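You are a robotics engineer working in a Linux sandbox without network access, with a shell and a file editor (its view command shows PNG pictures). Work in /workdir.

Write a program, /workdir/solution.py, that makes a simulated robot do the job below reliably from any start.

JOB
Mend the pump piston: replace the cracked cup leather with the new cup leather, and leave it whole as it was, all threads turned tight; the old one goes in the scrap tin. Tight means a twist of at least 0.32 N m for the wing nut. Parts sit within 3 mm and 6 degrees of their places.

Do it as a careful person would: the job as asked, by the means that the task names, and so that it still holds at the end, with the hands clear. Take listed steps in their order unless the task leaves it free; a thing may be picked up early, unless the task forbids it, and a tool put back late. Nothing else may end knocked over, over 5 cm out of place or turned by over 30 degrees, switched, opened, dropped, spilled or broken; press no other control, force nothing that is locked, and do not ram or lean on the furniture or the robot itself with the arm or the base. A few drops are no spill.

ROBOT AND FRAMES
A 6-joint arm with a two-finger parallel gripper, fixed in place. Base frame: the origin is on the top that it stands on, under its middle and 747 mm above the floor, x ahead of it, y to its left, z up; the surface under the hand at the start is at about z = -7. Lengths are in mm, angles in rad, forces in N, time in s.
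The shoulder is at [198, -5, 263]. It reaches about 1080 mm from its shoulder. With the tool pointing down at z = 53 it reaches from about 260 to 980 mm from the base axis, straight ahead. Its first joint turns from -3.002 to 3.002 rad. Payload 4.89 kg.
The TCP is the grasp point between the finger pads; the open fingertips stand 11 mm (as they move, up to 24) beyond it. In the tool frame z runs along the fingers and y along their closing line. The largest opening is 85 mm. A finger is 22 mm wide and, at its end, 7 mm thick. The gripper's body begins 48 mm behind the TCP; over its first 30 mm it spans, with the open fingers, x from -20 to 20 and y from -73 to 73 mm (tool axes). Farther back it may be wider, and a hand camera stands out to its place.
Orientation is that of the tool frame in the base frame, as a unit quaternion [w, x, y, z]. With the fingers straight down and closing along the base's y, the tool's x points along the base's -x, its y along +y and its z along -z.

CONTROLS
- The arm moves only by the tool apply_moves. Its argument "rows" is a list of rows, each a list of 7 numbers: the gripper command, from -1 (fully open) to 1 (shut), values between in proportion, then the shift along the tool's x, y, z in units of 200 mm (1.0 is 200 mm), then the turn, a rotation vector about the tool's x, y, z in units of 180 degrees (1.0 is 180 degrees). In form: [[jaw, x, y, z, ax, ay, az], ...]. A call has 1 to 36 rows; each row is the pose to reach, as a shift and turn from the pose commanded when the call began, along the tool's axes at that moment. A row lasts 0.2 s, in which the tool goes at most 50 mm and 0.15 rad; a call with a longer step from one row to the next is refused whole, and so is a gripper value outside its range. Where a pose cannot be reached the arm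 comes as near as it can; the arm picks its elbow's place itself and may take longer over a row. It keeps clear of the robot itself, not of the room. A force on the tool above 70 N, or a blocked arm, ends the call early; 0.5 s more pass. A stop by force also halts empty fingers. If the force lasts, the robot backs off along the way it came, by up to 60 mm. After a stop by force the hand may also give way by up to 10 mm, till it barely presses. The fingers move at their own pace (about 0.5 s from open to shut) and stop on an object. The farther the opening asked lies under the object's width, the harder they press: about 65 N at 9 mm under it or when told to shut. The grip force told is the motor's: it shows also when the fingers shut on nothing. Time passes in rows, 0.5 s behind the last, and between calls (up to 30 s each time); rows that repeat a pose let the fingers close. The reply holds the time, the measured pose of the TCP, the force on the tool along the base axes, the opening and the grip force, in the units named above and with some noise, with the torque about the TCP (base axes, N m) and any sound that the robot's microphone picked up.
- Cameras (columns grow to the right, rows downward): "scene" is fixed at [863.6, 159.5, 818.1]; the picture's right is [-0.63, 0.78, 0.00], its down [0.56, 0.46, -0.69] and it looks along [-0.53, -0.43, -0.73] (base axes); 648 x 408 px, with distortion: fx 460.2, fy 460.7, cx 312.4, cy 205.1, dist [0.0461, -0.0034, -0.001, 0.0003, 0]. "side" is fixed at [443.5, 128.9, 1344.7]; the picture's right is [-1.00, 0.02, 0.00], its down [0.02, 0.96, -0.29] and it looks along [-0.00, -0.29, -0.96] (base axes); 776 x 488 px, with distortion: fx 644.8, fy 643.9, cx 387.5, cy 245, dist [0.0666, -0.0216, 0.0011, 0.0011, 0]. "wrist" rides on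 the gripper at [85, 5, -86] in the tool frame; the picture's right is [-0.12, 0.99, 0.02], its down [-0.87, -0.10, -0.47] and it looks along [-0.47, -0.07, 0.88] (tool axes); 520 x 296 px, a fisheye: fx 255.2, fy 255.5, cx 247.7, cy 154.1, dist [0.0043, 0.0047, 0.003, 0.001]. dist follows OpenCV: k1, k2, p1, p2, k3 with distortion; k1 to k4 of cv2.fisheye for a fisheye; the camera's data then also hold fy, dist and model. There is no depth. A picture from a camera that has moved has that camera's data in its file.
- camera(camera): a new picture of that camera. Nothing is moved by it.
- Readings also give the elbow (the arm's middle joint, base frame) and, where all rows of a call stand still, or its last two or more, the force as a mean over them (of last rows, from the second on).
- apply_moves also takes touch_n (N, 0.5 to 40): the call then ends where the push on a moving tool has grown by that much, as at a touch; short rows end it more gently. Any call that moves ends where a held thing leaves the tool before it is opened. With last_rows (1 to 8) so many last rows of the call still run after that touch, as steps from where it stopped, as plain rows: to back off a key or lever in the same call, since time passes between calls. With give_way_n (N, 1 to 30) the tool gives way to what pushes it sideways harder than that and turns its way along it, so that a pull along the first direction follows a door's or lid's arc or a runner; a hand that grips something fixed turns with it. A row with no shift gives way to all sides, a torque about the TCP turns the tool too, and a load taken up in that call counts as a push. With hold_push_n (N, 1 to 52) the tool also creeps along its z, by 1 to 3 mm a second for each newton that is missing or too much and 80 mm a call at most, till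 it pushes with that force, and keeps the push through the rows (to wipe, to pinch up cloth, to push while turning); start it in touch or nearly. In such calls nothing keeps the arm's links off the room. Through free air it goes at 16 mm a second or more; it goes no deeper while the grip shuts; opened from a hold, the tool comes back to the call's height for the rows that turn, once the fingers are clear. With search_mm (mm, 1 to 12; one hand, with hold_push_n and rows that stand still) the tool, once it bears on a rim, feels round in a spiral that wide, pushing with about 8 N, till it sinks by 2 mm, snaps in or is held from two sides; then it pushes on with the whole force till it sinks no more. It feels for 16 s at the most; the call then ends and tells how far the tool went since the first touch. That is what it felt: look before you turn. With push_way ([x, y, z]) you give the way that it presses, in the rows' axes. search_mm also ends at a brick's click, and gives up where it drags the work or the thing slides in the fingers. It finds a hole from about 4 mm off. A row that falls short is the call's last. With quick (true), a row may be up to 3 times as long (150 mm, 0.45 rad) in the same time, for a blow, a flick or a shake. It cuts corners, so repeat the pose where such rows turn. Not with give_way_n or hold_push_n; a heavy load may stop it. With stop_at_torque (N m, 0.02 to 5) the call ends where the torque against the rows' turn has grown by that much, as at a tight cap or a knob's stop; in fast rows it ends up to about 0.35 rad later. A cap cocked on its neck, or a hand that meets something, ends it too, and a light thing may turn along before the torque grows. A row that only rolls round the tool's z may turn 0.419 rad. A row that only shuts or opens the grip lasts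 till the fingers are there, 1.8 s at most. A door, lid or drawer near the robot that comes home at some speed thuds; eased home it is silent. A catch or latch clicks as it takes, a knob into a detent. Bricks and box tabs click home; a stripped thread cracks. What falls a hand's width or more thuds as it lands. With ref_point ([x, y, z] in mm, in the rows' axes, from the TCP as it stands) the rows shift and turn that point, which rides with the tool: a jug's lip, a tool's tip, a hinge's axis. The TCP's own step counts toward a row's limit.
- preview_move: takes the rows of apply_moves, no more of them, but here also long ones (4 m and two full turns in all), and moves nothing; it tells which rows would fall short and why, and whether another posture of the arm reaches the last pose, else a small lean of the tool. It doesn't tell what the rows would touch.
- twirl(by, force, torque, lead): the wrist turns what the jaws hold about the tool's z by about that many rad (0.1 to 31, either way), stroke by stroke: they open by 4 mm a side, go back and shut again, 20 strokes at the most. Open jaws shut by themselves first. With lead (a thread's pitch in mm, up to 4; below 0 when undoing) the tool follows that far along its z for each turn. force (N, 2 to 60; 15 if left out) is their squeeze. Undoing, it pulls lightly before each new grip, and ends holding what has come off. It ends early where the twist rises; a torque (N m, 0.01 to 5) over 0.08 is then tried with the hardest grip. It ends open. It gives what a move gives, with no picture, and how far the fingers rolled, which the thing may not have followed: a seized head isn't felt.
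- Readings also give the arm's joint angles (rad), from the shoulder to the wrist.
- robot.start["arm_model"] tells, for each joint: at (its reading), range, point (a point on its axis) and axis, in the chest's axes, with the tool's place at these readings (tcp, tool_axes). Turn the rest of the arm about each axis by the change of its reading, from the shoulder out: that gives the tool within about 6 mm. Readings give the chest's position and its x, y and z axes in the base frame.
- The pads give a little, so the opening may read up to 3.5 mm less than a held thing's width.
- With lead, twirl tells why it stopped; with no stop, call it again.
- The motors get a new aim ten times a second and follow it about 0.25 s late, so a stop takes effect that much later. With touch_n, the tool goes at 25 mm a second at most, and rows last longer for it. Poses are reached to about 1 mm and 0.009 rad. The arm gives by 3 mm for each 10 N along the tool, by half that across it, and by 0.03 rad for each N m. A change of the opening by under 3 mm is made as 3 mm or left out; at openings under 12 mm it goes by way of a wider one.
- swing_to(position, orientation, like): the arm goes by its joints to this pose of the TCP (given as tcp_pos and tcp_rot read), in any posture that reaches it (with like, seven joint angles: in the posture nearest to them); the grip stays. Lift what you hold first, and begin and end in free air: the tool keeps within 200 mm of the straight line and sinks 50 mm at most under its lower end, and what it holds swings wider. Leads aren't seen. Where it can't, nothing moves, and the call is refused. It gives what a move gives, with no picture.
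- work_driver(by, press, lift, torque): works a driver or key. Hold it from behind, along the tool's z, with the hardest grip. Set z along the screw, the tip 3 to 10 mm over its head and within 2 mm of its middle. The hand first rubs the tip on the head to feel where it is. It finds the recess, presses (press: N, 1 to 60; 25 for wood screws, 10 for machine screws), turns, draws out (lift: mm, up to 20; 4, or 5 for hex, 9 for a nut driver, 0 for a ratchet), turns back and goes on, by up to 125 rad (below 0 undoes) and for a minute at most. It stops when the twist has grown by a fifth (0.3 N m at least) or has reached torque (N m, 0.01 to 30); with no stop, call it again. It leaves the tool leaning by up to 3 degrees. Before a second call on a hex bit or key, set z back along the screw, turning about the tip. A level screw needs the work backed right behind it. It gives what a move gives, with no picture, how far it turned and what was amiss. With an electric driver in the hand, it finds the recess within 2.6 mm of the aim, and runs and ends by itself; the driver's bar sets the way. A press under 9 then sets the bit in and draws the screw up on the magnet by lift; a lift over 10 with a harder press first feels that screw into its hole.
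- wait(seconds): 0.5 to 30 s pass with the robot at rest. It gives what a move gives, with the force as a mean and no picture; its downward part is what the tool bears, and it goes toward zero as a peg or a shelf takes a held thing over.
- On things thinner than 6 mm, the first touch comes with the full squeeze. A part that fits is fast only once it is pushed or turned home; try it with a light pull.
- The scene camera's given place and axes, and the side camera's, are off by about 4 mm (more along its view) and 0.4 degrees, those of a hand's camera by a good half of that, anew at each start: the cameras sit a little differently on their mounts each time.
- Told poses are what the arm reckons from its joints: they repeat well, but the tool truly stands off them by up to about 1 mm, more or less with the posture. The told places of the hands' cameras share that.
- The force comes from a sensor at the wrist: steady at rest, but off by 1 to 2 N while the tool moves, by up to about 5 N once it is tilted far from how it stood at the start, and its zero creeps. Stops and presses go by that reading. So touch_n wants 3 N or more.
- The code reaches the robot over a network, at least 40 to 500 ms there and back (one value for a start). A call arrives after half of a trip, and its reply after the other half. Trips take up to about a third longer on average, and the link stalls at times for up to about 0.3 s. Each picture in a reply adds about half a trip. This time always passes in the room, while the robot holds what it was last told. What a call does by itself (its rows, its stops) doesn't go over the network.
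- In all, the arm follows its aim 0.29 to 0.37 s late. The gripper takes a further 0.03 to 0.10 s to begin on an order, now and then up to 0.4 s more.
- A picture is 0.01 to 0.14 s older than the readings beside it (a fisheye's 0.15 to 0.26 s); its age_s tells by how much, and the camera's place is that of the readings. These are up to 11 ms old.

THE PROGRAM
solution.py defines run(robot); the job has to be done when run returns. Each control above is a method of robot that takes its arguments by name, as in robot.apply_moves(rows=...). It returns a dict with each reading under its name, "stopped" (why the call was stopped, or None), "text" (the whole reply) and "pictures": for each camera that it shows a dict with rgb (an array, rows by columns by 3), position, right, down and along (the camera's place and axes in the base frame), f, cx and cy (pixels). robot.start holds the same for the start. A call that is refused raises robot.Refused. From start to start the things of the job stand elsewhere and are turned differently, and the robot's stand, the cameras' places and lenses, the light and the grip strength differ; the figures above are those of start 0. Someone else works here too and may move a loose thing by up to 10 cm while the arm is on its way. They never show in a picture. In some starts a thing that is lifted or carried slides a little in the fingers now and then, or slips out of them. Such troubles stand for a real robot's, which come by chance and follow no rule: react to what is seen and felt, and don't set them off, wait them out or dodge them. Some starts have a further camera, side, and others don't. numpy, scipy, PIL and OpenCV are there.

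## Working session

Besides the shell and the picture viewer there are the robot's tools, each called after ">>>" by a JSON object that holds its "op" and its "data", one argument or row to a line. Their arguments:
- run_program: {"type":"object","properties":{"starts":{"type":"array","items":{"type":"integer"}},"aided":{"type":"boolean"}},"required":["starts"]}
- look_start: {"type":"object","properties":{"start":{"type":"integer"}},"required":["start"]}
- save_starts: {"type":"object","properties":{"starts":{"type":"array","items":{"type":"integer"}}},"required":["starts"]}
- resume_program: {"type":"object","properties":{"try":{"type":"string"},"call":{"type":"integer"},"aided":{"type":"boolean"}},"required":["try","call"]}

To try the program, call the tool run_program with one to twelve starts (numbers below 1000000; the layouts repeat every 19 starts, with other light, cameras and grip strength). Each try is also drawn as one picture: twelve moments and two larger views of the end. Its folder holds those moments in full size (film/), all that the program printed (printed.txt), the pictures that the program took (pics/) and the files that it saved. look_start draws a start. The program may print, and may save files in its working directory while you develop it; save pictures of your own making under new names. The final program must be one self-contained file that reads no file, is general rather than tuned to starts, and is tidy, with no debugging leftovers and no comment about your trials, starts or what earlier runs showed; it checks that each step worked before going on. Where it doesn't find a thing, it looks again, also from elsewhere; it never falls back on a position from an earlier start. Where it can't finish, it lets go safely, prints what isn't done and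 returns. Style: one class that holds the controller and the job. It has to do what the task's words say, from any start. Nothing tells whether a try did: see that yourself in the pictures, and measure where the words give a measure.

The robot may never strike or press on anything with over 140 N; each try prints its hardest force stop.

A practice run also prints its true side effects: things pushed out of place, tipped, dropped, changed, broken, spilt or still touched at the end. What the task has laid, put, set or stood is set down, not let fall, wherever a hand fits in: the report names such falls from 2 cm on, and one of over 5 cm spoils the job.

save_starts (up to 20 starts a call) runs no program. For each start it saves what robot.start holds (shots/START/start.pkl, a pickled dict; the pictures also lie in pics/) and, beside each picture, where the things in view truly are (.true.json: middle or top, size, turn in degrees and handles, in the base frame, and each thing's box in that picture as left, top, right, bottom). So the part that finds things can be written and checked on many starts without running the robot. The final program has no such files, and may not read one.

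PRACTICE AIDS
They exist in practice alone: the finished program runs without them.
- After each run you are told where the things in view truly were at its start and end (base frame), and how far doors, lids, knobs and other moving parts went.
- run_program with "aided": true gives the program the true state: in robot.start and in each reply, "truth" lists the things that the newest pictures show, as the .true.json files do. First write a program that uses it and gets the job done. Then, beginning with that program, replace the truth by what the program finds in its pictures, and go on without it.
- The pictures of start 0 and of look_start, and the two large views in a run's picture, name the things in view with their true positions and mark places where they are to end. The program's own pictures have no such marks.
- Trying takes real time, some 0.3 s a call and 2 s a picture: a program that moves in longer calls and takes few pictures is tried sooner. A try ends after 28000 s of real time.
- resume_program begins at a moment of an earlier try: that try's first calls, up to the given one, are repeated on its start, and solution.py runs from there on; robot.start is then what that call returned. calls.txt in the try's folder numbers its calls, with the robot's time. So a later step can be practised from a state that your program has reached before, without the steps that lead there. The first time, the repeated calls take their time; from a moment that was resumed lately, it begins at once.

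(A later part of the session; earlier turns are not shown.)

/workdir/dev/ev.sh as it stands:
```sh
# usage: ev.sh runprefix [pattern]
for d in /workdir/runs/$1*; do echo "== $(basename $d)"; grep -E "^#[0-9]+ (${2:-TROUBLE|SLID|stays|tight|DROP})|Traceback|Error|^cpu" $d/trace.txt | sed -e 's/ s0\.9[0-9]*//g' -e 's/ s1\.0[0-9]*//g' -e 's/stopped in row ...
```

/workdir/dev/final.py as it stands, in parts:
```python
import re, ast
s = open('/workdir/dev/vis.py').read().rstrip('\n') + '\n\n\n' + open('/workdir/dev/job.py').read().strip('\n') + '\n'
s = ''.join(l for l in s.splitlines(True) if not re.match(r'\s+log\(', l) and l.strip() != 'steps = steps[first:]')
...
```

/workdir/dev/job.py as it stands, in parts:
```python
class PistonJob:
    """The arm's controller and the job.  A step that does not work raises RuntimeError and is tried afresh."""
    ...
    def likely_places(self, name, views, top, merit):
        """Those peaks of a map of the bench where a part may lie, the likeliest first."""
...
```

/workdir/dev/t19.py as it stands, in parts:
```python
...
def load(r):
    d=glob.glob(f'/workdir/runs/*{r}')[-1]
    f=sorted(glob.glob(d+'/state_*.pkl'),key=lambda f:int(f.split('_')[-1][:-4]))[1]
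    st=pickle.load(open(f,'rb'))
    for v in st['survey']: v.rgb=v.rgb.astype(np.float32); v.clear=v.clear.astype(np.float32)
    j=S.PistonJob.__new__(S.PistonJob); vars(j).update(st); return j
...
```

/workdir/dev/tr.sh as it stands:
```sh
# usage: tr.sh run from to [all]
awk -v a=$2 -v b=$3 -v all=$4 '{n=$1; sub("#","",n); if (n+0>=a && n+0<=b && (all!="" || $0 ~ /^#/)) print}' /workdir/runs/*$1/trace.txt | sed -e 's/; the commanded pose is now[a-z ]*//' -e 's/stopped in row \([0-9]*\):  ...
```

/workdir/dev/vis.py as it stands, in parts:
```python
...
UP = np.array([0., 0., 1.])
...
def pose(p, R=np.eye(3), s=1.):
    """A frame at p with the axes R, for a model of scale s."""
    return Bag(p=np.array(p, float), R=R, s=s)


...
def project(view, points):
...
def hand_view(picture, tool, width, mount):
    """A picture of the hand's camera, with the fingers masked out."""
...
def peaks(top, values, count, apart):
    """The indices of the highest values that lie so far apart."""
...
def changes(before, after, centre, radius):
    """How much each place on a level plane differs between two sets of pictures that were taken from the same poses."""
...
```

```bash
cd /workdir; diff dev/job_v5.py dev/job.py | head -330
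```

```text
96c96
<         """How far points lie from the leaflets, the robot's stand and the bench's edge."""
---
>         """How far points lie before the leaflets, the robot's stand and the bench's edge; beyond them it is below 0."""
102,104c102,106
<         """Grows as the hand at a stop comes near the tall things, the jig or the ends of the arm's reach."""
<         points = place(tool_pose(stop), HAND)
<         gaps = np.where(points[:, 2] < 290, self.clearance(points), np.inf)
---
>         """Grows as the hand and wrist at a stop come near the leaflets, the jig or the ends of the arm's reach."""
>         hand = place(tool_pose(stop), HAND)
>         points = np.vstack([hand, wrist_underside(stop)])
>         heights = points[:, 2] - self.jig.p[2]
>         gaps = np.where(heights < 300, self.clearance(points) + LEAFLET_SLOPE * heights, np.inf)
108,109c110
<         from_base = np.linalg.norm(points[:, :2], axis=1)
<         gaps = np.min([gaps, 900 - from_base, 2 * (from_base - 215)], axis=0)
---
>         gaps = np.r_[gaps, 2 * (np.linalg.norm(hand[:, :2], axis=1) - 215)]
111c112
<         return (np.clip(45 - gaps, 0, None) ** 2).sum() + 3 * max(0., 345 - wrist) ** 2
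---
>         return (np.clip(45 - gaps, 0, 90) ** 2).sum() + 3 * max(0., 345 - wrist, wrist - 890) ** 2
126,127c127,128
<     def best_yaw(self, point, base=None, every=np.pi / 6, lean=0.):
<         """The yaw that keeps the hand and its camera clearest just over a point of the bench."""
---
>     def best_stop(self, point, base=None, every=np.pi / 6, lean=0.):
>         """The stop just over a point of the bench whose yaw keeps the hand and its camera clearest."""
129c130,133
<         return min(yaws, key=lambda yaw: self.awkwardness(stop_at(*point[:2], self.jig.p[2] + 30, yaw, lean)))
---
>         return min((stop_at(*point[:2], self.jig.p[2] + 30, yaw, lean) for yaw in yaws), key=self.awkwardness)
> 
>     def best_yaw(self, point, *steps, lean=0.):
>         return self.best_stop(point, *steps, lean=lean)[3]
132,142c136,147
<         """Goes up, across and down to a stop, over the top of whatever stands near the way."""
<         way = np.linspace(self.aim[:2], goal[:2], 20)
<         far = np.linalg.norm(way[-1] - way[0]) > 25 or np.linalg.norm((goal - self.aim)[3:]) > .4
<         height = max(self.aim[2], goal[2])
<         if far:
<             room = min(np.linalg.norm(way - self.jig.p[:2], axis=1).min() - 55, self.clearance(way).min())
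<             height = self.jig.p[2] + 90 if room > 110 else self.level(ROD_TOP) + 55
<             height = max(height, goal[2], 0. if self.clearance(way).all() else 330.)
<         first, last = moved(self.aim, max(0., height - self.aim[2])), moved(goal, height - goal[2])
<         across = np.linspace(upright(first), upright(last), 2 if min(map(headroom, way)) > first[2] else 8)
<         self.go(first, *(across if far else []), last, goal, width=width, rest=1, pace=GENTLE if self.held else BRISK)
---
>         """Goes up, across and down to a stop, just over whatever stands near the way; a part is carried slowly."""
>         length = np.linalg.norm((goal - self.aim)[:2])
>         way = np.linspace(self.aim, goal, 2 + int(length / 28))
>         if length > 25 or np.linalg.norm((goal - self.aim)[3:]) > .4:
>             from_rod, room = np.linalg.norm(way[:, :2] - self.jig.p[:2], axis=1), self.clearance(way)
>             lower = np.clip(1.25 * np.minimum(from_rod - 75, room), 0, 125)
>             z = np.maximum(way[:, 2], np.where(room > 0, self.level(ROD_TOP) + 55 - lower, 330.))
>             way[:, 2], way[:, 4:] = np.minimum(np.maximum.accumulate(z), np.maximum.accumulate(z[::-1])[::-1]), 0.
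>         else:
>             way[:, 2] = way[:, 2].max()
>         first, last = moved(self.aim, way[0, 2] - self.aim[2]), moved(goal, way[-1, 2] - goal[2])
>         self.go(first, *way, last, goal, width=width, rest=1, pace=GENTLE if self.held else BRISK)
276c281,282
<         top.clearance = cv2.distanceTransform(bench, cv2.DIST_L2, 5) * top.step
---
>         before, beyond = (cv2.distanceTransform(side, cv2.DIST_L2, 5) for side in (bench, 1 - bench))
>         top.clearance = (before - beyond) * top.step
333c339
<         merit = merit * (self.clearance(top.cells.reshape(-1, 3)).reshape(merit.shape) > 5)
---
>         merit = merit * (self.clearance(top.cells.reshape(-1, 3)).reshape(merit.shape) > -10)
416c422,423
<         return np.array([*top.cells[peaks(top, -cost, 1, 1)[0]][:2], self.jig.p[2]])
---
>         spots = [(cost[index], np.array([*top.cells[index][:2], self.jig.p[2]])) for index in peaks(top, -cost, 8, 40)]
>         return min(spots, key=lambda item: 10 * item[0] + self.crowding(self.best_stop(item[1])))[1]
424c431
<         """The ways to take a part as it lies, each with its stop and the lean that would then set the part upright."""
---
>         """The ways to take a part as it lies, each with its stop and the effort of standing the part up after it."""
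426a434,439
> 
>         def round_about(point, yaw):
>             for lean in (LEANS[0], 0., -LEANS[0]):
>                 x, y, z = point - (tip - 10) * tool_pose(stop_at(0, 0, 0, yaw, lean)).R[:, 2]
>                 yield stop_at(x, y, max(z, floor + tip * np.cos(lean) + 11 * abs(np.sin(lean))), yaw, lean)
> 
440,445c453,460
<                 yield Bag(at=at, stop=stop, righting=0.)
<             for lean in (LEANS[0], 0., -LEANS[0]):
<                 point = place(at, part.waist * UP) - (tip - 10) * tool_pose(stop_at(0, 0, 0, yaw, lean)).R[:, 2]
<                 point[2] = max(point[2], floor + tip * np.cos(lean) + 11 * abs(np.sin(lean)))
<                 if abs(lean - tipped) > .2:
<                     yield Bag(at=at, stop=stop_at(*point, yaw, lean), righting=lean - tipped)
---
>                 yield Bag(at=at, stop=stop, effort=0.)
>             for stop in round_about(place(at, part.waist * UP), yaw):
>                 turn = stop[4] - tipped
>                 if abs(turn) > .2:
>                     yield Bag(at=at, stop=stop, effort=2.5 + .5 * abs(turn) + 6 * abs(turn - np.clip(turn, *LEANS)))
>         if name in TUBES and abs(at.R[2, 2]) < .3:
>             for yaw in self.yaws(at.p, heading(at.R[:, 2]) + np.pi / 2, np.pi):
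>                 yield from (Bag(at=at, stop=stop, effort=4.3) for stop in round_about(middle(name, at) + 6 * UP, yaw))
448,451d462
<         def cost(way):
<             left = abs(way.righting - np.clip(way.righting, *LEANS))
<             return self.awkwardness(way.stop) + 2500 * bool(way.righting) + 500 * abs(way.righting) + 6000 * left
< 
455,456c466,467
<         way = min(ways, key=cost)
<         if self.crowding(way.stop) > 15000:
---
>         way = min(ways, key=lambda way: self.awkwardness(way.stop) + 1000 * way.effort)
>         if self.crowding(way.stop) > 25000:
461c472
<         """Comes down round a part along the fingers' line and closes on it."""
---
>         """Comes down round a part along the fingers' line and closes on it, across its axis or on its end faces."""
463,464c474,476
<         rear = ((goal[:3] - part_points(name, at)) @ axes[:, 2]).max() + reach_of_tips(self.span(name))
<         self.travel(goal - (rear + 4) * stop_at(*axes[:, 2]), width=self.span(name) + 18)
---
>         span = PARTS[name].height * self.jig.s if abs(axes[:, 1] @ at.R[:, 2]) > .7 else self.span(name)
>         rear = ((goal[:3] - part_points(name, at)) @ axes[:, 2]).max() + reach_of_tips(span)
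>         self.travel(goal - (rear + 4) * stop_at(*axes[:, 2]), width=span + 18)
467c479,488
<         self.close(name, at)
---
>         self.go(span - PARTS[name].squeeze, rest=2)
>         local = relative(self.tool(), at)
>         local.p[1] -= middle(name, local)[1]
>         if PARTS[name].soft:
>             local.p[1], local.R = 0., rot([0, np.arctan2(local.R[0, 2], local.R[2, 2]), 0])
>             local.s = self.jig.s * np.array([1, self.reading['gripper_width'] / span, 1])
>         self.held = Bag(name=name, at=local, taken=local, span=span)
>         self.lying.pop(name, None)
>         log('closed', name, local)
>         self.check_grip()
476,487d496
<     def close(self, name, at):
<         self.go(self.span(name) - PARTS[name].squeeze, rest=2)
<         local = relative(self.tool(), at)
<         local.p[1] = 0.
<         if PARTS[name].soft:
<             local.R = rot([0, np.arctan2(local.R[0, 2], local.R[2, 2]), 0])
<             local.s = self.jig.s * np.array([1, self.reading['gripper_width'] / self.span(name), 1])
<         self.held = Bag(name=name, at=local)
<         self.lying.pop(name, None)
<         log('closed', name, local)
<         self.check_grip()
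< 
492c501
<         under = self.span(self.held.name) - self.reading['gripper_width']
---
>         under = self.held.span - self.reading['gripper_width']
503c512
<         start = compose(tool, self.held.at)
---
>         taken = compose(tool, self.held.taken)
505,506c514,515
<         at = fit([view], shape, start, slack, tool.R, reaches=(3, 2, 1.5, 1.5))
<         sunk = [pose(start.p - 8 * UP, rot(a * tool.R[:, 1]) @ start.R, start.s) for a in np.linspace(-.6, .6, 13)]
---
>         at = fit([view], shape, compose(tool, self.held.at), slack, tool.R, reaches=(3, 2, 1.5, 1.5))
>         sunk = [pose(taken.p - 8 * UP, rot(a * tool.R[:, 1]) @ taken.R, taken.s) for a in np.linspace(-.6, .6, 13)]
509c518
<             if slid.score > max(at.score + .08, .4) and slid.p[2] < start.p[2] + 2.5:
---
>             if slid.score > max(at.score + .08, .4) and slid.p[2] < taken.p[2] + 2.5:
521c530
<         return np.clip(lean, *LEANS) if abs(lean) > .03 else 0.
---
>         return np.clip(lean, *LEANS) if abs(lean) > .03 and abs(axis[1]) < .7 else 0.
532,533c541,542
<         name, at = self.held.name, compose(self.tool(), self.held.at)
<         self.go(self.span(name) + extra, rest=1)
---
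>         at = compose(self.tool(), self.held.at)
>         self.go(self.held.span + extra, rest=1)
537,538c546,547
<     def set_down(self, spot, yaw, extra=14.):
<         """Lowers the held part till it stands, and lets go unless it met something well over the spot."""
---
>     def set_down(self, spot, yaw, doubt=3.5, extra=14.):
>         """Lowers the held part till it stands, and lets go unless that is higher over the spot than is in doubt."""
544c553
<         doubt = 3.5 + 8 * abs(goal[4])
---
>         doubt += 8 * abs(goal[4])
546c555
<         touched = self.feel_down(goal, doubt + 2.5, min(room, 10), 4)
---
>         touched = self.feel_down(goal, doubt + 2.5, room, 4)
557c566
<         for _ in range(4):
---
>         for doubt in (3.5, 7., 12., 18.):
560c569
<             if self.set_down(spot, self.best_yaw(spot, lean=self.righting())):
---
>             if self.set_down(spot, self.best_yaw(spot, lean=self.righting()), doubt):
569c578
<             log('grip', name, way.stop, way.righting, self.crowding(way.stop))
---
>             log('grip', name, way.stop, way.effort, self.crowding(way.stop))
573c582
<             if not way.righting:
---
>             if not way.effort:
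```

```bash
cd /workdir; W=200 sh dev/ev.sh 071_start129 "TROUBLE|DROP|grip "; ls runs/071_start129/film; ls runs/071_start129/pics | grep scene; cat dev/wrap.py | head -90
```

```text
== 071_start129
#89 TROUBLE the held thing left the tool; the commanded pose is now the measured one valve cage | valve cage [447 -413] z112 y157 t0
#159 grip new leather [673.1 -249.0 30.3 0.61 0.00 0.00] 0.00 0.00 | new leather [673 -249] z5 y28 t0
#188 grip new leather [318.9 -389.0 19.7 -4.01 -0.50 0.00] 11.6 332.3 | new leather [315 -386] z-3 y-153 t180
#207 grip new leather [533.6 -189.9 21.9 -1.39 0.00 0.00] 0.00 0.00 | new leather [534 -191] z-3 y55 t0
#211 DROP new  [315 -386] z-3 y-153 t180 c81 j135 t167 172+39 ok
#236 grip new leather [352.6 -301.1 25.8 0.18 -0.50 0.00] 11.7 0.00 | new leather [360 -299] z-10 y-8 t46
#238 TROUBLE the fingers met something over the new leather new leather | new leather [362 -298] z-12 y-2 t43
#249 grip new leather [364.1 -302.3 33.1 -1.28 0.32 0.00] 0.00 616.0 | new leather [362 -298] z-12 y-2 t43
#253 DROP new  [360 -299] z-10 y-8 t46 c180 j143 t172 219+34 ok
#265 grip spreader [353.3 -261.2 34.2 -0.49 0.00 0.00] 0.00 0.00 | spreader [353 -262] z-3 y-144 t0
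#294 grip spreader [565.0 -169.4 29.9 -1.53 -0.50 0.00] 3.03 0.00 | spreader [566 -180] z-10 y-178 t90
#299 TROUBLE the held thing left the tool; the commanded pose is now the measured one spreader | spreader [392 -121] z-12 y-98 t90
#328 grip spreader [416.0 48.0 35.5 -1.71 0.50 0.00] 4.30 0.00 | spreader [417 53] z-13 y-98 t90
#333 TROUBLE the held thing left the tool; the commanded pose is now the measured one spreader | spreader [480 17] z-3 y-37 t180
#359 grip spreader [478.7 17.3 32.7 1.23 0.00 0.00] 0.00 0.00 | spreader [480 17] z-3 y-37 t180
#363 DROP spr  [566 -180] z-10 y-178 t90 c270 j260 t388 277+86 ok
#388 grip spreader [356.1 -232.6 31.7 -0.87 0.00 0.00] 0.00 0.00 | spreader [357 -233] z-3 y-71 t180
#392 DROP spr  [357 -233] z-3 y-71 t180 c237 j201 t172 371+21 ok
#405 grip valve cage [546.7 -270.2 26.7 0.44 0.00 0.00] 0.00 0.00 | valve cage [547 -271] z-3 y157 t0
#435 grip valve cage [340.1 -474.9 25.8 -1.49 -0.50 0.00] 3.03 2707.0 | valve cage [341 -485] z-11 y5 t90
#450 grip valve cage [548.4 -268.4 26.6 -1.75 0.00 0.00] 0.00 0.00 | valve cage [549 -269] z-3 y49 t180
#454 DROP val  [341 -485] z-11 y5 t90 c70 j128 t259 418+36 ok
#480 grip valve cage [360.1 -540.8 26.3 1.23 -0.50 0.00] 3.03 358.5 | valve cage [363 -532] z-10 y-19 t90
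#483 TROUBLE the arm was blocked (forearm on something outside); the commanded pose is now the measured one valve cage | valve cage [363 -532] z-10 y-19 t90
#506 grip valve cage [363.3 -531.7 35.2 -3.48 0.00 0.00] 4.30 0.00 | valve cage [363 -532] z-10 y-19 t90
#534 grip valve cage [525.2 -258.5 26.1 -0.34 -0.50 0.00] 3.04 0.00 | valve cage [534 -262] z-11 y71 t90
#548 grip valve cage [551.8 -272.1 26.8 0.45 0.00 0.00] 0.00 0.00 | valve cage [552 -273] z-3 y-7 t0
#552 DROP val  [363 -532] z-10 y-19 t90 c90 j146 t310 463+89 ok
#577 grip valve cage [546.1 -309.9 27.2 -1.92 0.00 0.00] 0.00 0.00 | valve cage [546 -311] z-3 y-130 t180
#581 DROP val  [546 -311] z-3 y-130 t180 c230 j141 t358 560+21 ok
#593 grip wing nut [448.1 -238.5 26.1 0.03 0.00 0.00] 0.00 0.00 | wing nut [448 -239] z-3 y-88 t0
#622 grip wing nut [379.3 -570.3 21.6 1.18 -0.50 0.00] 5.29 0.00 | wing nut [384 -560] z-9 y158 t120
#624 TROUBLE the arm fell short wing nut | wing nut [384 -560] z-9 y158 t120
#627 TROUBLE the arm fell short wing nut | wing nut [384 -560] z-9 y158 t120
#647 TROUBLE the arm fell short wing nut | wing nut [384 -560] z-9 y158 t120
#672 TROUBLE the arm fell short wing nut | wing nut [384 -560] z-9 y158 t120
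#693 TROUBLE the arm fell short wing nut | wing nut [384 -560] z-9 y158 t120
#717 grip wing nut [379.3 -570.5 22.5 1.18 -0.50 0.00] 5.22 0.00 | wing nut [384 -560] z-9 y158 t120
#720 TROUBLE the arm was blocked (forearm on something outside); the commanded pose is now the measured one wing nut | wing nut [384 -560] z-9 y158 t120
#744 TROUBLE the arm fell short wing nut | wing nut [384 -560] z-9 y158 t120
#748 TROUBLE the arm fell short wing nut | wing nut [384 -560] z-9 y158 t120
#748 DROP win  [384 -560] z-9 y158 t120 c100 j160 t345 606+142 the arm fell short
cpu 781
00_0s.png
01_54s.png
02_136s.png
03_218s.png
04_354s.png
05_656s.png
06_790s.png
07_1082s.png
08_1231s.png
09_1512s.png
10_2040s.png
11_2160s.png
000_scene.json
000_scene.png
210_scene.json
210_scene.png
262_scene.json
262_scene.png
324_scene.json
324_scene.png
423_scene.json
423_scene.png
472_scene.json
472_scene.png
519_scene.json
519_scene.png
619_scene.json
619_scene.png
666_scene.json
666_scene.png


import pickle, traceback, time, copy
_S = Bag(n=0, truth={}, pics=[], calls=[], lines=[], job=None, last=None)
_N = {'old leather': 'cracked cup leather', 'new leather': 'cup leather', 'spreader': 'brass spreader'}
def _f(v):
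    if isinstance(v, Bag) and hasattr(v, 'p'):
        return '<%s y%.1f t%.1f%s%s>' % (_f(v.p), np.degrees(heading(v.R[:, 0])), np.degrees(tilt(v)), ' s%.3f' % np.max(v.s) if hasattr(v, 's') else '', ' sc%.2f' % v.score if hasattr(v, 'score') else '')
    if isinstance(v, (np.ndarray, list, tuple)): return '[' + ' '.join(_f(x) for x in v) + ']'
    if isinstance(v, (float, np.floating)): return '%.2f' % v if abs(v) < 10 else '%.1f' % v
    return str(v)
def _t(n):
    t = _S.truth.get(_N.get(n, n))
    return '' if not t else '%s %s z%s y%s t%s' % (n, _f([int(x) for x in t['centre'][:2]]), int(t['foot_top_z'][0]), int(t['yaw']), t['tilt'])
def log(*a):
    line = '#%d %s' % (_S.n, ' '.join(_f(x) for x in a))
    for x in a:
        if isinstance(x, str) and x in PARTS and _t(x): line += ' | ' + _t(x)
    if a[0] in ('see jig', 'measured', 'felt', 'tight'): line += ' | ' + _t('piston jig')
    if a[0] in ('tight', 'started', 'pull', 'felt'): line += ' | ' + _t('wing nut')
    if a[0].startswith('tin'): line += ' | ' + _t('scrap tin')
    _S.lines.append(line)
    if a[0] == 'STEP' or a[0] == 'TROUBLE':
        st = {k: v for k, v in vars(_S.job).items() if k not in ('robot', 'reading') and not callable(v)}
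        st['survey'] = [Bag(**{**vars(v), 'slopes': {}, 'rgb': v.rgb.astype(np.uint8), 'clear': v.clear > .5}) for v in st['survey']]
        if len(_S.lines) < 3000: pickle.dump(st, open('state_%d.pkl' % _S.n, 'wb'))
class _Spy:
    def __init__(s, r):
        s._r = r; s.start = r.start; s.Refused = r.Refused; s._note(r.start)
    def _note(s, o):
        if 'tcp_pos' in o: _S.last = o
        t = o.get('truth')
        for th in ((t['things'] if isinstance(t, dict) else t) if t else []):
            if 'centre' in th: _S.truth[th['name']] = th
    def __getattr__(s, name):
        def call(**kw):
            o = getattr(s._r, name)(**kw); _S.n += 1; s._note(o); l = _S.last
            if name == 'camera':
                j = _S.job
                _S.pics.append(dict(tag=str(_S.n), n=_S.n, cam=kw['camera'], pic=o['pictures'][kw['camera']], tcp=l['tcp_pos'], rot=l['tcp_rot'], width=l['gripper_width'], truth=dict(_S.truth),
                                    mount=j.mount.copy(), jig=copy.deepcopy(j.jig), held=copy.deepcopy(j.held), stack=list(j.stack), by=[f.name for f in traceback.extract_stack()[-6:-1]]))
            else:
                w, x, y, z = o['tcp_rot']; R = Rotation.from_quat([x, y, z, w]).as_matrix()
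                _S.lines.append('   %d t%.0f %s r%d p%s y%.1f j%.2f F%s T%s w%.1f g%.0f %s %s' % (_S.n, o['time_s'], traceback.extract_stack()[-4].name, len(kw.get('rows', [])), _f(o['tcp_pos']), np.degrees(heading(R[:, 1])) - 90, o['joint angles'][-1], _f(o.get('mean force', o['force'])), _f(o['wrist_torque']), o['gripper_width'], o['finger_force'], (o['stopped'] or '')[:50], ' '.join(x for x in o['text'].split('\n') if 'sound' in x or 'heard' in x or 'reach' in x)))
            return o
        return call
def run(robot):
    t0 = time.process_time()
    try:
        _S.job = PistonJob(_Spy(robot))
        _dev(_S.job)
    except BaseException:
        _S.lines.append(traceback.format_exc()); print(traceback.format_exc()[-600:])
    finally:
        _S.lines.append('cpu %.0f' % (time.process_time() - t0))
        open('trace.txt', 'w').write('\n'.join(_S.lines) + '\n')
        pickle.dump(_S.pics, open('log.pkl', 'wb'))
def _dev(job):
    job.run()
```

View /workdir/runs/071_start129/film.png

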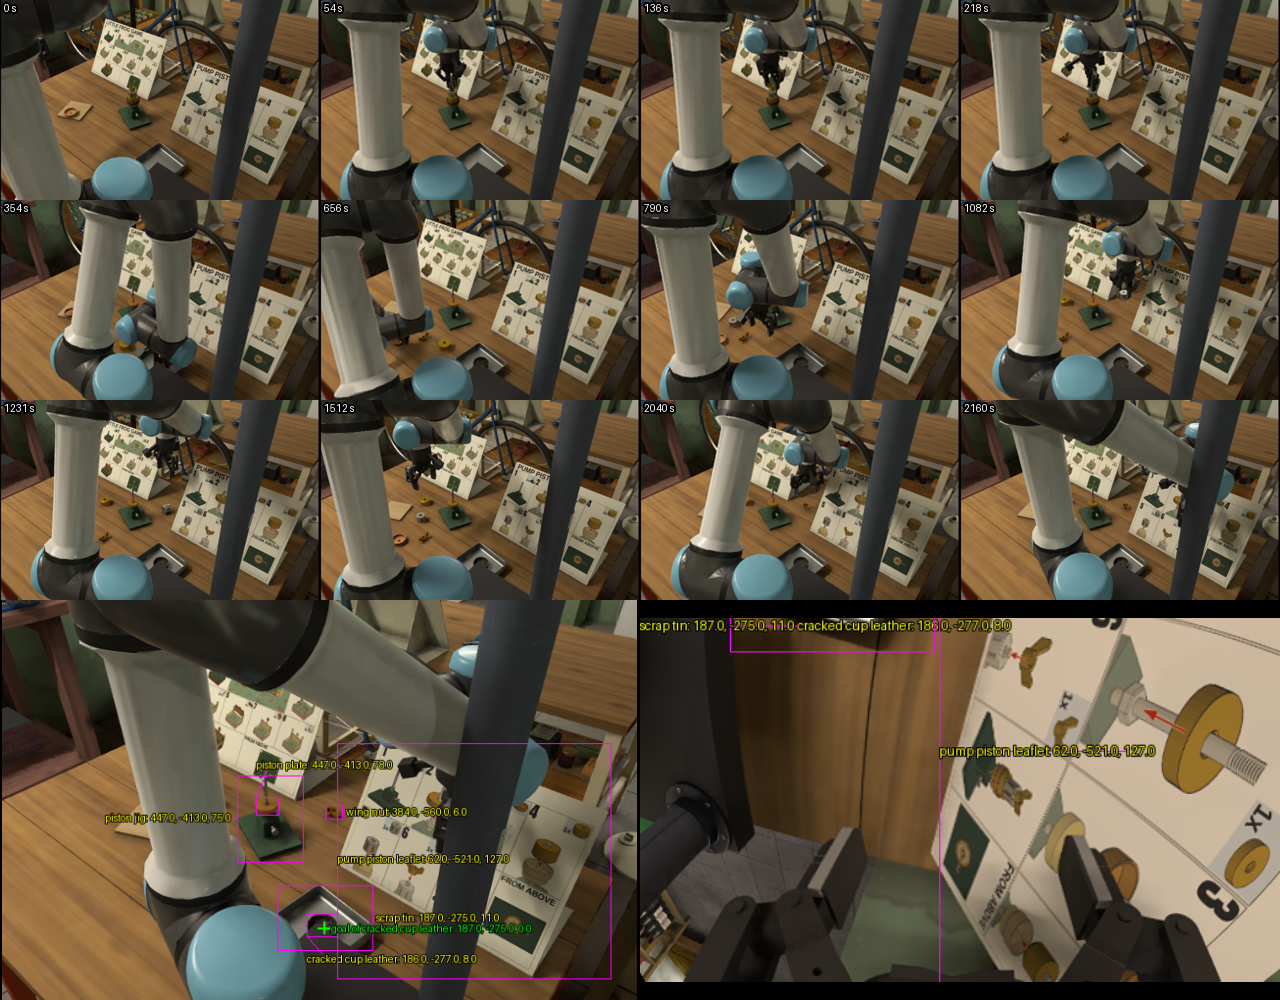

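```bash
cd /workdir; W=210 sh dev/tr.sh 071_start129 478 486 all; echo; W=210 sh dev/tr.sh 071_start129 620 650 all; python3 - <<'E'
import pickle,glob
f=sorted(glob.glob('/workdir/shots/*/start.pkl'))
print(len(f), f[:3])
s=pickle.load(open(f[0],'rb'))
print(s['arm_model'])
E
```

```text
   479 t1280 look_round r8 p[357.8 -540.4 197.8] y-199.9 j2.20 F[0.70 0.00 0.20] T[0.05 0.06 0.00] w85.2 g0  
#480 see part valve cage <[358.3 -545.8 14.6] y160.4 t90.5 sc0.61> 0.47 True [0.21 0.22] | valve cage [363 -532] z-10 y-19 t90
#480 grip valve cage [360.1 -540.8 26.3 1.23 -0.50 0.00] 3.03 358.5 | valve cage [363 -532] z-10 y-19 t90
   481 t1288 travel r25 p[355.7 -551.4 138.5] y-22.4 j-0.90 F[0.40 0.20 0.00] T[0.01 0.03 0.00] w55.2 g0  
   482 t1293 travel r19 p[354.3 -559.6 61.9] y70.3 j-2.68 F[0.80 0.20 1.60] T[-0.10 0.13 0.05] w55.2 g0  
   483 t1297 grip r19 p[357.6 -559.7 68.5] y70.2 j-2.67 F[1.20 0.10 1.00] T[-0.05 0.16 0.06] w55.2 g0 stopped in row 11: the arm was blocked (forearm on 
#483 TROUBLE stopped in row 11: the arm was blocked (forearm on something outside)| valve cage [363 -532] z-10 y-19 t90
   484 t1298 let_go r2 p[357.9 -559.4 68.6] y70.2 j-2.65 F[1.30 0.00 1.10] T[-0.03 0.15 0.07] w55.2 g0  
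   485 t1300 let_go r1 p[357.8 -559.5 68.6] y70.2 j-2.65 F[1.10 -0.04 1.11] T[-0.05 0.16 0.07] w63.2 g0  
   486 t1302 rise r10 p[357.2 -559.9 215.4] y70.0 j-2.52 F[0.90 -0.20 0.10] T[0.05 0.09 0.00] w63.2 g0  

   621 t1696 look_round r8 p[383.0 -556.9 197.6] y-169.8 j1.71 F[0.30 0.30 0.00] T[-0.04 0.02 -0.02] w85.2 g0  
#622 see part wing nut <[388.0 -549.6 11.8] y-22.3 t122.0 sc0.51> 0.44 False [0.21 0.28 0.32] | wing nut [384 -560] z-9 y158 t120
#622 grip wing nut [379.3 -570.3 21.6 1.18 -0.50 0.00] 5.29 0.00 | wing nut [384 -560] z-9 y158 t120
   623 t1708 travel r25 p[378.5 -572.0 112.9] y6.5 j-1.38 F[-0.20 0.70 0.10] T[-0.08 -0.07 -0.02] w65.3 g0  
   624 t1712 travel r15 p[377.7 -582.8 44.8] y67.8 j-2.62 F[0.80 0.60 1.10] T[-0.14 0.10 0.04] w65.3 g0  
#624 TROUBLE the arm fell short wing nut | wing nut [384 -560] z-9 y158 t120
   625 t1713 let_go r2 p[377.1 -581.0 43.2] y67.7 j-2.62 F[0.70 0.00 1.70] T[-0.08 0.10 0.06] w65.3 g0  
   626 t1715 let_go r1 p[377.8 -581.0 42.4] y67.6 j-2.62 F[0.81 -0.22 1.60] T[-0.06 0.12 0.08] w73.2 g0  
   627 t1718 rise r10 p[377.0 -580.4 206.4] y67.6 j-2.46 F[0.00 0.80 0.70] T[-0.08 -0.03 -0.02] w73.2 g0  
#627 TROUBLE the arm fell short wing nut | wing nut [384 -560] z-9 y158 t120
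   628 t1719 let_go r2 p[376.9 -580.4 206.3] y67.6 j-2.45 F[0.30 0.00 0.00] T[0.03 0.00 -0.02] w73.2 g0  
   629 t1720 let_go r1 p[377.0 -580.3 206.3] y67.6 j-2.45 F[0.01 0.16 0.02] T[-0.03 -0.05 -0.01] w81.2 g0  
   630 t1722 rise r3 p[377.1 -580.3 214.4] y67.6 j-2.45 F[0.10 -0.06 0.17] T[0.01 -0.02 -0.04] w81.2 g0  
   631 t1727 travel r19 p[447.6 -412.0 207.2] y-22.3 j-0.67 F[0.11 0.04 0.53] T[-0.02 -0.02 -0.03] w85.2 g0  
   633 t1730 look_round r10 p[447.5 -412.2 207.0] y-202.5 j2.48 F[0.00 0.00 0.10] T[0.04 -0.03 -0.02] w85.2 g0  
#634 see jig wing nut False <[447.5 -412.3 -4.00] y155.3 t0.0 sc0.70> 0.09 236.1 282.6 [-0.49 0.21 0.00] | wing nut [384 -560] z-9 y158 t120 | piston jig [447 -413] z-3 y155 t0
   635 t1738 travel r29 p[388.0 -549.6 197.6] y-52.2 j-0.33 F[0.01 0.25 0.21] T[-0.02 -0.02 -0.01] w85.2 g0  
   637 t1741 look_round r8 p[388.0 -549.7 197.4] y-187.3 j2.03 F[0.40 0.50 0.00] T[-0.04 0.02 -0.03] w85.2 g0  
#638 see part wing nut <[366.3 -558.2 -3.97] y144.2 t0.0 sc0.20> 0.10 False [0.20 0.23 0.27] | wing nut [384 -560] z-9 y158 t120
   639 t1747 travel r17 p[449.7 -407.7 399.2] y-214.7 j2.70 F[0.44 0.13 0.37] T[0.04 0.04 -0.03] w85.2 g0  
   641 t1750 travel r9 p[449.7 -407.6 399.0] y-124.8 j1.13 F[0.03 0.05 0.12] T[0.02 -0.02 -0.02] w85.2 g0  
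   643 t1754 travel r9 p[450.4 -407.4 399.1] y-34.8 j-0.44 F[0.16 0.03 0.25] T[0.01 0.02 -0.02] w85.2 g0  
   645 t1757 travel r9 p[450.4 -407.5 399.0] y55.2 j-2.01 F[-0.08 0.42 0.15] T[-0.07 -0.05 -0.02] w85.2 g0  
   647 t1795 travel r36 p[24.2 -449.4 329.9] y-91.5 j-0.36 F[0.10 -0.20 0.10] T[0.07 -0.02 -0.03] w85.2 g0  out of reach, approached as far as the arm can: row 34 (row 34: the arm would meet the robot's body; s
#647 TROUBLE the arm fell short wing nut | wing nut [384 -560] z-9 y158 t120
   648 t1796 let_go r2 p[24.5 -449.4 329.9] y-91.5 j-0.35 F[0.70 -0.10 0.50] T[0.05 0.06 -0.03] w85.2 g0  
   649 t1798 let_go r1 p[24.5 -449.4 329.9] y-91.5 j-0.35 F[0.65 0.09 0.70] T[0.04 0.08 -0.03] w85.2 g0  
   650 t1799 rise r3 p[24.5 -449.4 329.9] y-91.5 j-0.35 F[0.68 0.10 0.71] T[0.07 0.08 -0.03] w85.2 g0  
57 ['/workdir/shots/0/start.pkl', '/workdir/shots/1/start.pkl', '/workdir/shots/10/start.pkl']
{'at': [-1.60361, -0.16912, 0.0, 1.95791, 1.78792, 1.5701, -1.60483], 'range': [[-2.96706, 2.96706], [-1.65806, 1.95477], [0.0, 0.0], [0.03491, 2.86234], [-1.15192, 4.76475], [-2.96706, 2.96706], [-3.05433, 3.05433]], 'point': [[60.0, 0.0, 0.0], [197.9, -4.5, 0.0], [197.9, -4.5, 0.0], [69.3, 71.3, 419.0], [56.8, -311.3, 334.2], [183.7, -315.4, 334.2], [180.5, -415.3, 234.1]], 'axis': [[0.0, 0.0, 1.0], [0.9995, -0.0327, 0.0], [0.0, 0.0, 0.0], [0.9995, -0.0327, 0.0], [-0.9995, 0.0327, 0.0], [0.0327, 0.9995, 0.0008], [0.0006, 0.0007, -1.0]], 'slides': [False, False, False, False, False, False, False], 'tcp': [180.6, -415.2, 92.1], 'tool_axes': [[-1.0, -0.0013, -0.0006], [-0.0013, 1.0, 0.0007], [0.0006, 0.0007, -1.0]]}
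```

```bash
cd /workdir; W=170 sh dev/ev.sh 071_start131 "TROUBLE|DROP|see part spr" | head -40; ls runs/071_start131/pics | grep "scene.png"
```

```text
== 071_start131
#67 TROUBLE the wing nut binds on the rod wing nut | wing nut [532 -279] z147 y-161 t0
#198 DROP new  [413 -34] z-5 y-138 t0 c181 j272 t286 174+24 ok
#218 DROP new  [484 -172] z-5 y-157 t0 c273 j117 t211 206+12 ok
#230 see part spreader <[367.8 -142.4 -4.40] y0.7 t0.0 sc0.79> 0.77 False [0.26 0.28] | spreader [367 -142] z-5 y-120 t0
#246 see part spreader <[422.2 -86.5 -4.59] y-0.1 t0.0 sc0.16> 0.10 False [0.32 0.28] | spreader [436 -75] z-5 y-147 t0
#259 see part spreader <[437.2 -75.0 -4.00] y0.0 t1.2 sc0.81> 0.79 False [0.30 0.30] | spreader [436 -75] z-5 y-147 t0
#263 DROP spr  [436 -75] z-5 y-147 t0 c225 j225 t257 242+21 ok
#275 see part spreader <[425.1 -174.2 -4.77] y-0.0 t0.0 sc0.07> 0.01 False [0.04 0.05] | spreader [475 -120] z-14 y135 t90
#288 see part spreader <[697.9 -233.1 27.5] y2.6 t92.2 sc0.31> 0.01 False [0.06 0.04] | spreader [475 -120] z-14 y135 t90
#292 see part spreader <[695.5 -255.4 28.0] y159.2 t90.4 sc0.17> 0.01 False [0.08 0.07] | spreader [475 -120] z-14 y135 t90
#296 see part spreader <[461.5 -291.4 4.45] y0.0 t2.9 sc0.16> 0.08 True [0.08 0.17] | spreader [475 -120] z-14 y135 t90
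#300 see part spreader <[326.9 -333.7 18.3] y4.0 t86.9 sc0.36> 0.02 True [0.10 0.21] | spreader [475 -120] z-14 y135 t90
#304 see part spreader <[111.0 -507.6 -4.62] y0.1 t0.0 sc0.21> 0.04 True [0.15 0.16] | spreader [475 -120] z-14 y135 t90
#309 see part spreader <[599.4 -492.6 -4.79] y0.0 t0.0 sc0.18> 0.10 True [0.13 0.19] | spreader [475 -120] z-14 y135 t90
#313 see part spreader <[541.3 -260.5 -4.69] y0.0 t0.0 sc0.10> 0.03 False [0.21 0.17] | spreader [475 -120] z-14 y135 t90
#313 TROUBLE the spreader was not found spreader | spreader [475 -120] z-14 y135 t90
#324 see part spreader <[426.6 -173.0 -4.73] y-0.0 t0.0 sc0.06> -0.00 False [0.04 0.06] | spreader [475 -120] z-14 y135 t90
#337 see part spreader <[698.9 -232.1 24.1] y0.6 t90.7 sc0.29> -0.00 False [0.06 0.05] | spreader [475 -120] z-14 y135 t90
#341 see part spreader <[736.1 -231.9 22.7] y68.3 t87.2 sc0.23> 0.03 False [0.09 0.13] | spreader [475 -120] z-14 y135 t90
#345 see part spreader <[421.5 -291.2 19.8] y1.7 t91.8 sc0.13> 0.10 False [0.15 0.13] | spreader [475 -120] z-14 y135 t90
#349 see part spreader <[354.6 -237.5 16.3] y17.1 t87.9 sc0.37> 0.21 True [0.18 0.23] | spreader [475 -120] z-14 y135 t90
#353 see part spreader <[43.7 -532.6 -4.38] y-0.0 t0.0 sc0.19> 0.03 True [0.17 0.34] | spreader [475 -120] z-14 y135 t90
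#357 see part spreader <[599.4 -492.3 -4.80] y0.0 t0.0 sc0.16> 0.08 True [0.13 0.18] | spreader [475 -120] z-14 y135 t90
#361 see part spreader <[362.5 -256.6 -4.57] y-0.1 t0.0 sc0.24> 0.16 True [0.16 0.22] | spreader [475 -120] z-14 y135 t90
#361 TROUBLE the spreader was not found spreader | spreader [475 -120] z-14 y135 t90
#372 see part spreader <[428.1 -173.8 -4.76] y0.0 t0.0 sc0.07> 0.01 False [0.04 0.05] | spreader [475 -120] z-14 y135 t90
#385 see part spreader <[699.5 -231.8 25.0] y1.1 t90.0 sc0.28> -0.02 False [0.07 0.05] | spreader [475 -120] z-14 y135 t90
#389 see part spreader <[740.2 -227.9 27.9] y59.1 t90.1 sc0.22> 0.03 False [0.10 0.17] | spreader [475 -120] z-14 y135 t90
#393 see part spreader <[296.7 -238.5 22.6] y0.2 t90.0 sc0.39> 0.07 True [0.12 0.17] | spreader [475 -120] z-14 y135 t90
#397 see part spreader <[437.5 -307.7 26.2] y119.6 t89.0 sc0.19> -0.00 False [0.10 0.15] | spreader [475 -120] z-14 y135 t90
#401 see part spreader <[111.0 -507.5 -4.69] y0.1 t0.0 sc0.22> 0.04 True [0.15 0.20] | spreader [475 -120] z-14 y135 t90
#406 see part spreader <[598.8 -492.5 -4.73] y0.0 t0.0 sc0.21> 0.11 True [0.12 0.19] | spreader [475 -120] z-14 y135 t90
#410 see part spreader <[362.4 -256.5 -4.74] y0.0 t0.0 sc0.24> 0.17 True [0.19 0.24] | spreader [475 -120] z-14 y135 t90
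#410 TROUBLE the spreader was not found spreader | spreader [475 -120] z-14 y135 t90
#421 see part spreader <[428.9 -173.5 -4.79] y0.0 t0.0 sc0.08> 0.02 False [0.04 0.06] | spreader [475 -120] z-14 y135 t90
#434 see part spreader <[699.8 -232.1 24.6] y1.0 t90.1 sc0.28> -0.02 False [0.07 0.04] | spreader [475 -120] z-14 y135 t90
#438 see part spreader <[698.5 -254.5 27.1] y162.8 t87.4 sc0.18> -0.00 False [0.10 0.08] | spreader [475 -120] z-14 y135 t90
#442 see part spreader <[461.3 -291.2 5.51] y-0.0 t2.6 sc0.17> 0.10 True [0.11 0.17] | spreader [475 -120] z-14 y135 t90
#446 see part spreader <[333.7 -267.8 18.5] y113.1 t88.3 sc0.22> 0.08 True [0.19 0.13] | spreader [475 -120] z-14 y135 t90
000_scene.png
1188_scene.png
1216_scene.png
212_scene.png
247_scene.png
285_scene.png
315_scene.png
735_scene.png
763_scene.png
```

```bash
cd /workdir; cat > dev/t25.py <<'E'
import sys, pickle
exec(open('/workdir/dev/vis.py').read()); exec(open('/workdir/dev/job.py').read())
def log(*a): pass
run='/workdir/runs/071_start131/'
L=pickle.load(open(run+'log.pkl','rb'))
st=pickle.load(open(run+'state_313.pkl','rb'))
for v in st['survey']:
    v.rgb = v.rgb.astype(np.float32); v.clear = v.clear.astype(np.float32)
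job=PistonJob.__new__(PistonJob); vars(job).update(st)
def hv(e):
    w,x,y,z=e['rot']
    return hand_view(e['pic'],pose(e['tcp'],Rotation.from_quat([x,y,z,w]).as_matrix()),e['width'],e['mount'])
es=[e for e in L if 275<e['n']<285 and e['cam']=='wrist']
print([e['n'] for e in es])
views=[hv(e) for e in es]
top,m=changes(job.survey,views,job.jig.p+12*UP,500)
for i in peaks(top,m,22,35): print(top.cells[i][:2].round(), m[i].round(2), end='; ')
print(job.likely_places('spreader',views,top,m))
ims=[]
for v in job.survey+views:
    im=v.rgb.astype(np.uint8).copy(); c=project(v,np.array([475,-120,15.])); cv2.circle(im,tuple(int(a) for a in c),25,(255,0,255),1); ims.append(im)
im=np.vstack([np.hstack([ims[i],ims[i+4]]) for i in range(4)])
cv2.imwrite('/workdir/my/t25.png',im[...,::-1])
E
python3 dev/t25.py
```

```text
[278, 280, 282, 284]
[510. -44.] 0.4; [ 475. -119.] 0.39; [ 570. -111.] 0.38; [ 710. -244.] 0.38; [ 530. -281.] 0.38; [492. -76.] 0.36; [ 742. -229.] 0.35; [ 312. -304.] 0.34; [ 460. -151.] 0.24; [512.  -9.] 0.23; [ 347. -301.] 0.23; [ 712. -209.] 0.21; [ 545. -136.] 0.16; [542. -29.] 0.15; [ 440. -121.] 0.13; [455. -89.] 0.13; [ 457. -336.] 0.12; [ 327. -271.] 0.12; [ 740. -264.] 0.11; [537. -66.] 0.11; [475. -44.] 0.11; [ 332. -334.] 0.11; [array([ 707.44403525, -221.4227481 ,   17.96477022]), array([ 717.44403525, -268.9227481 ,   17.96477022]), array([ 452.44403525, -318.9227481 ,   17.96477022]), array([ 312.44403525, -348.9227481 ,   17.96477022]), array([ 572.44403525, -106.4227481 ,    7.33164372]), array([512.44403525, -46.4227481 ,  16.33164372]), array([ 477.44403525, -118.9227481 ,   17.96477022]), array([ 327.44403525, -301.4227481 ,   16.33164372])]
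```

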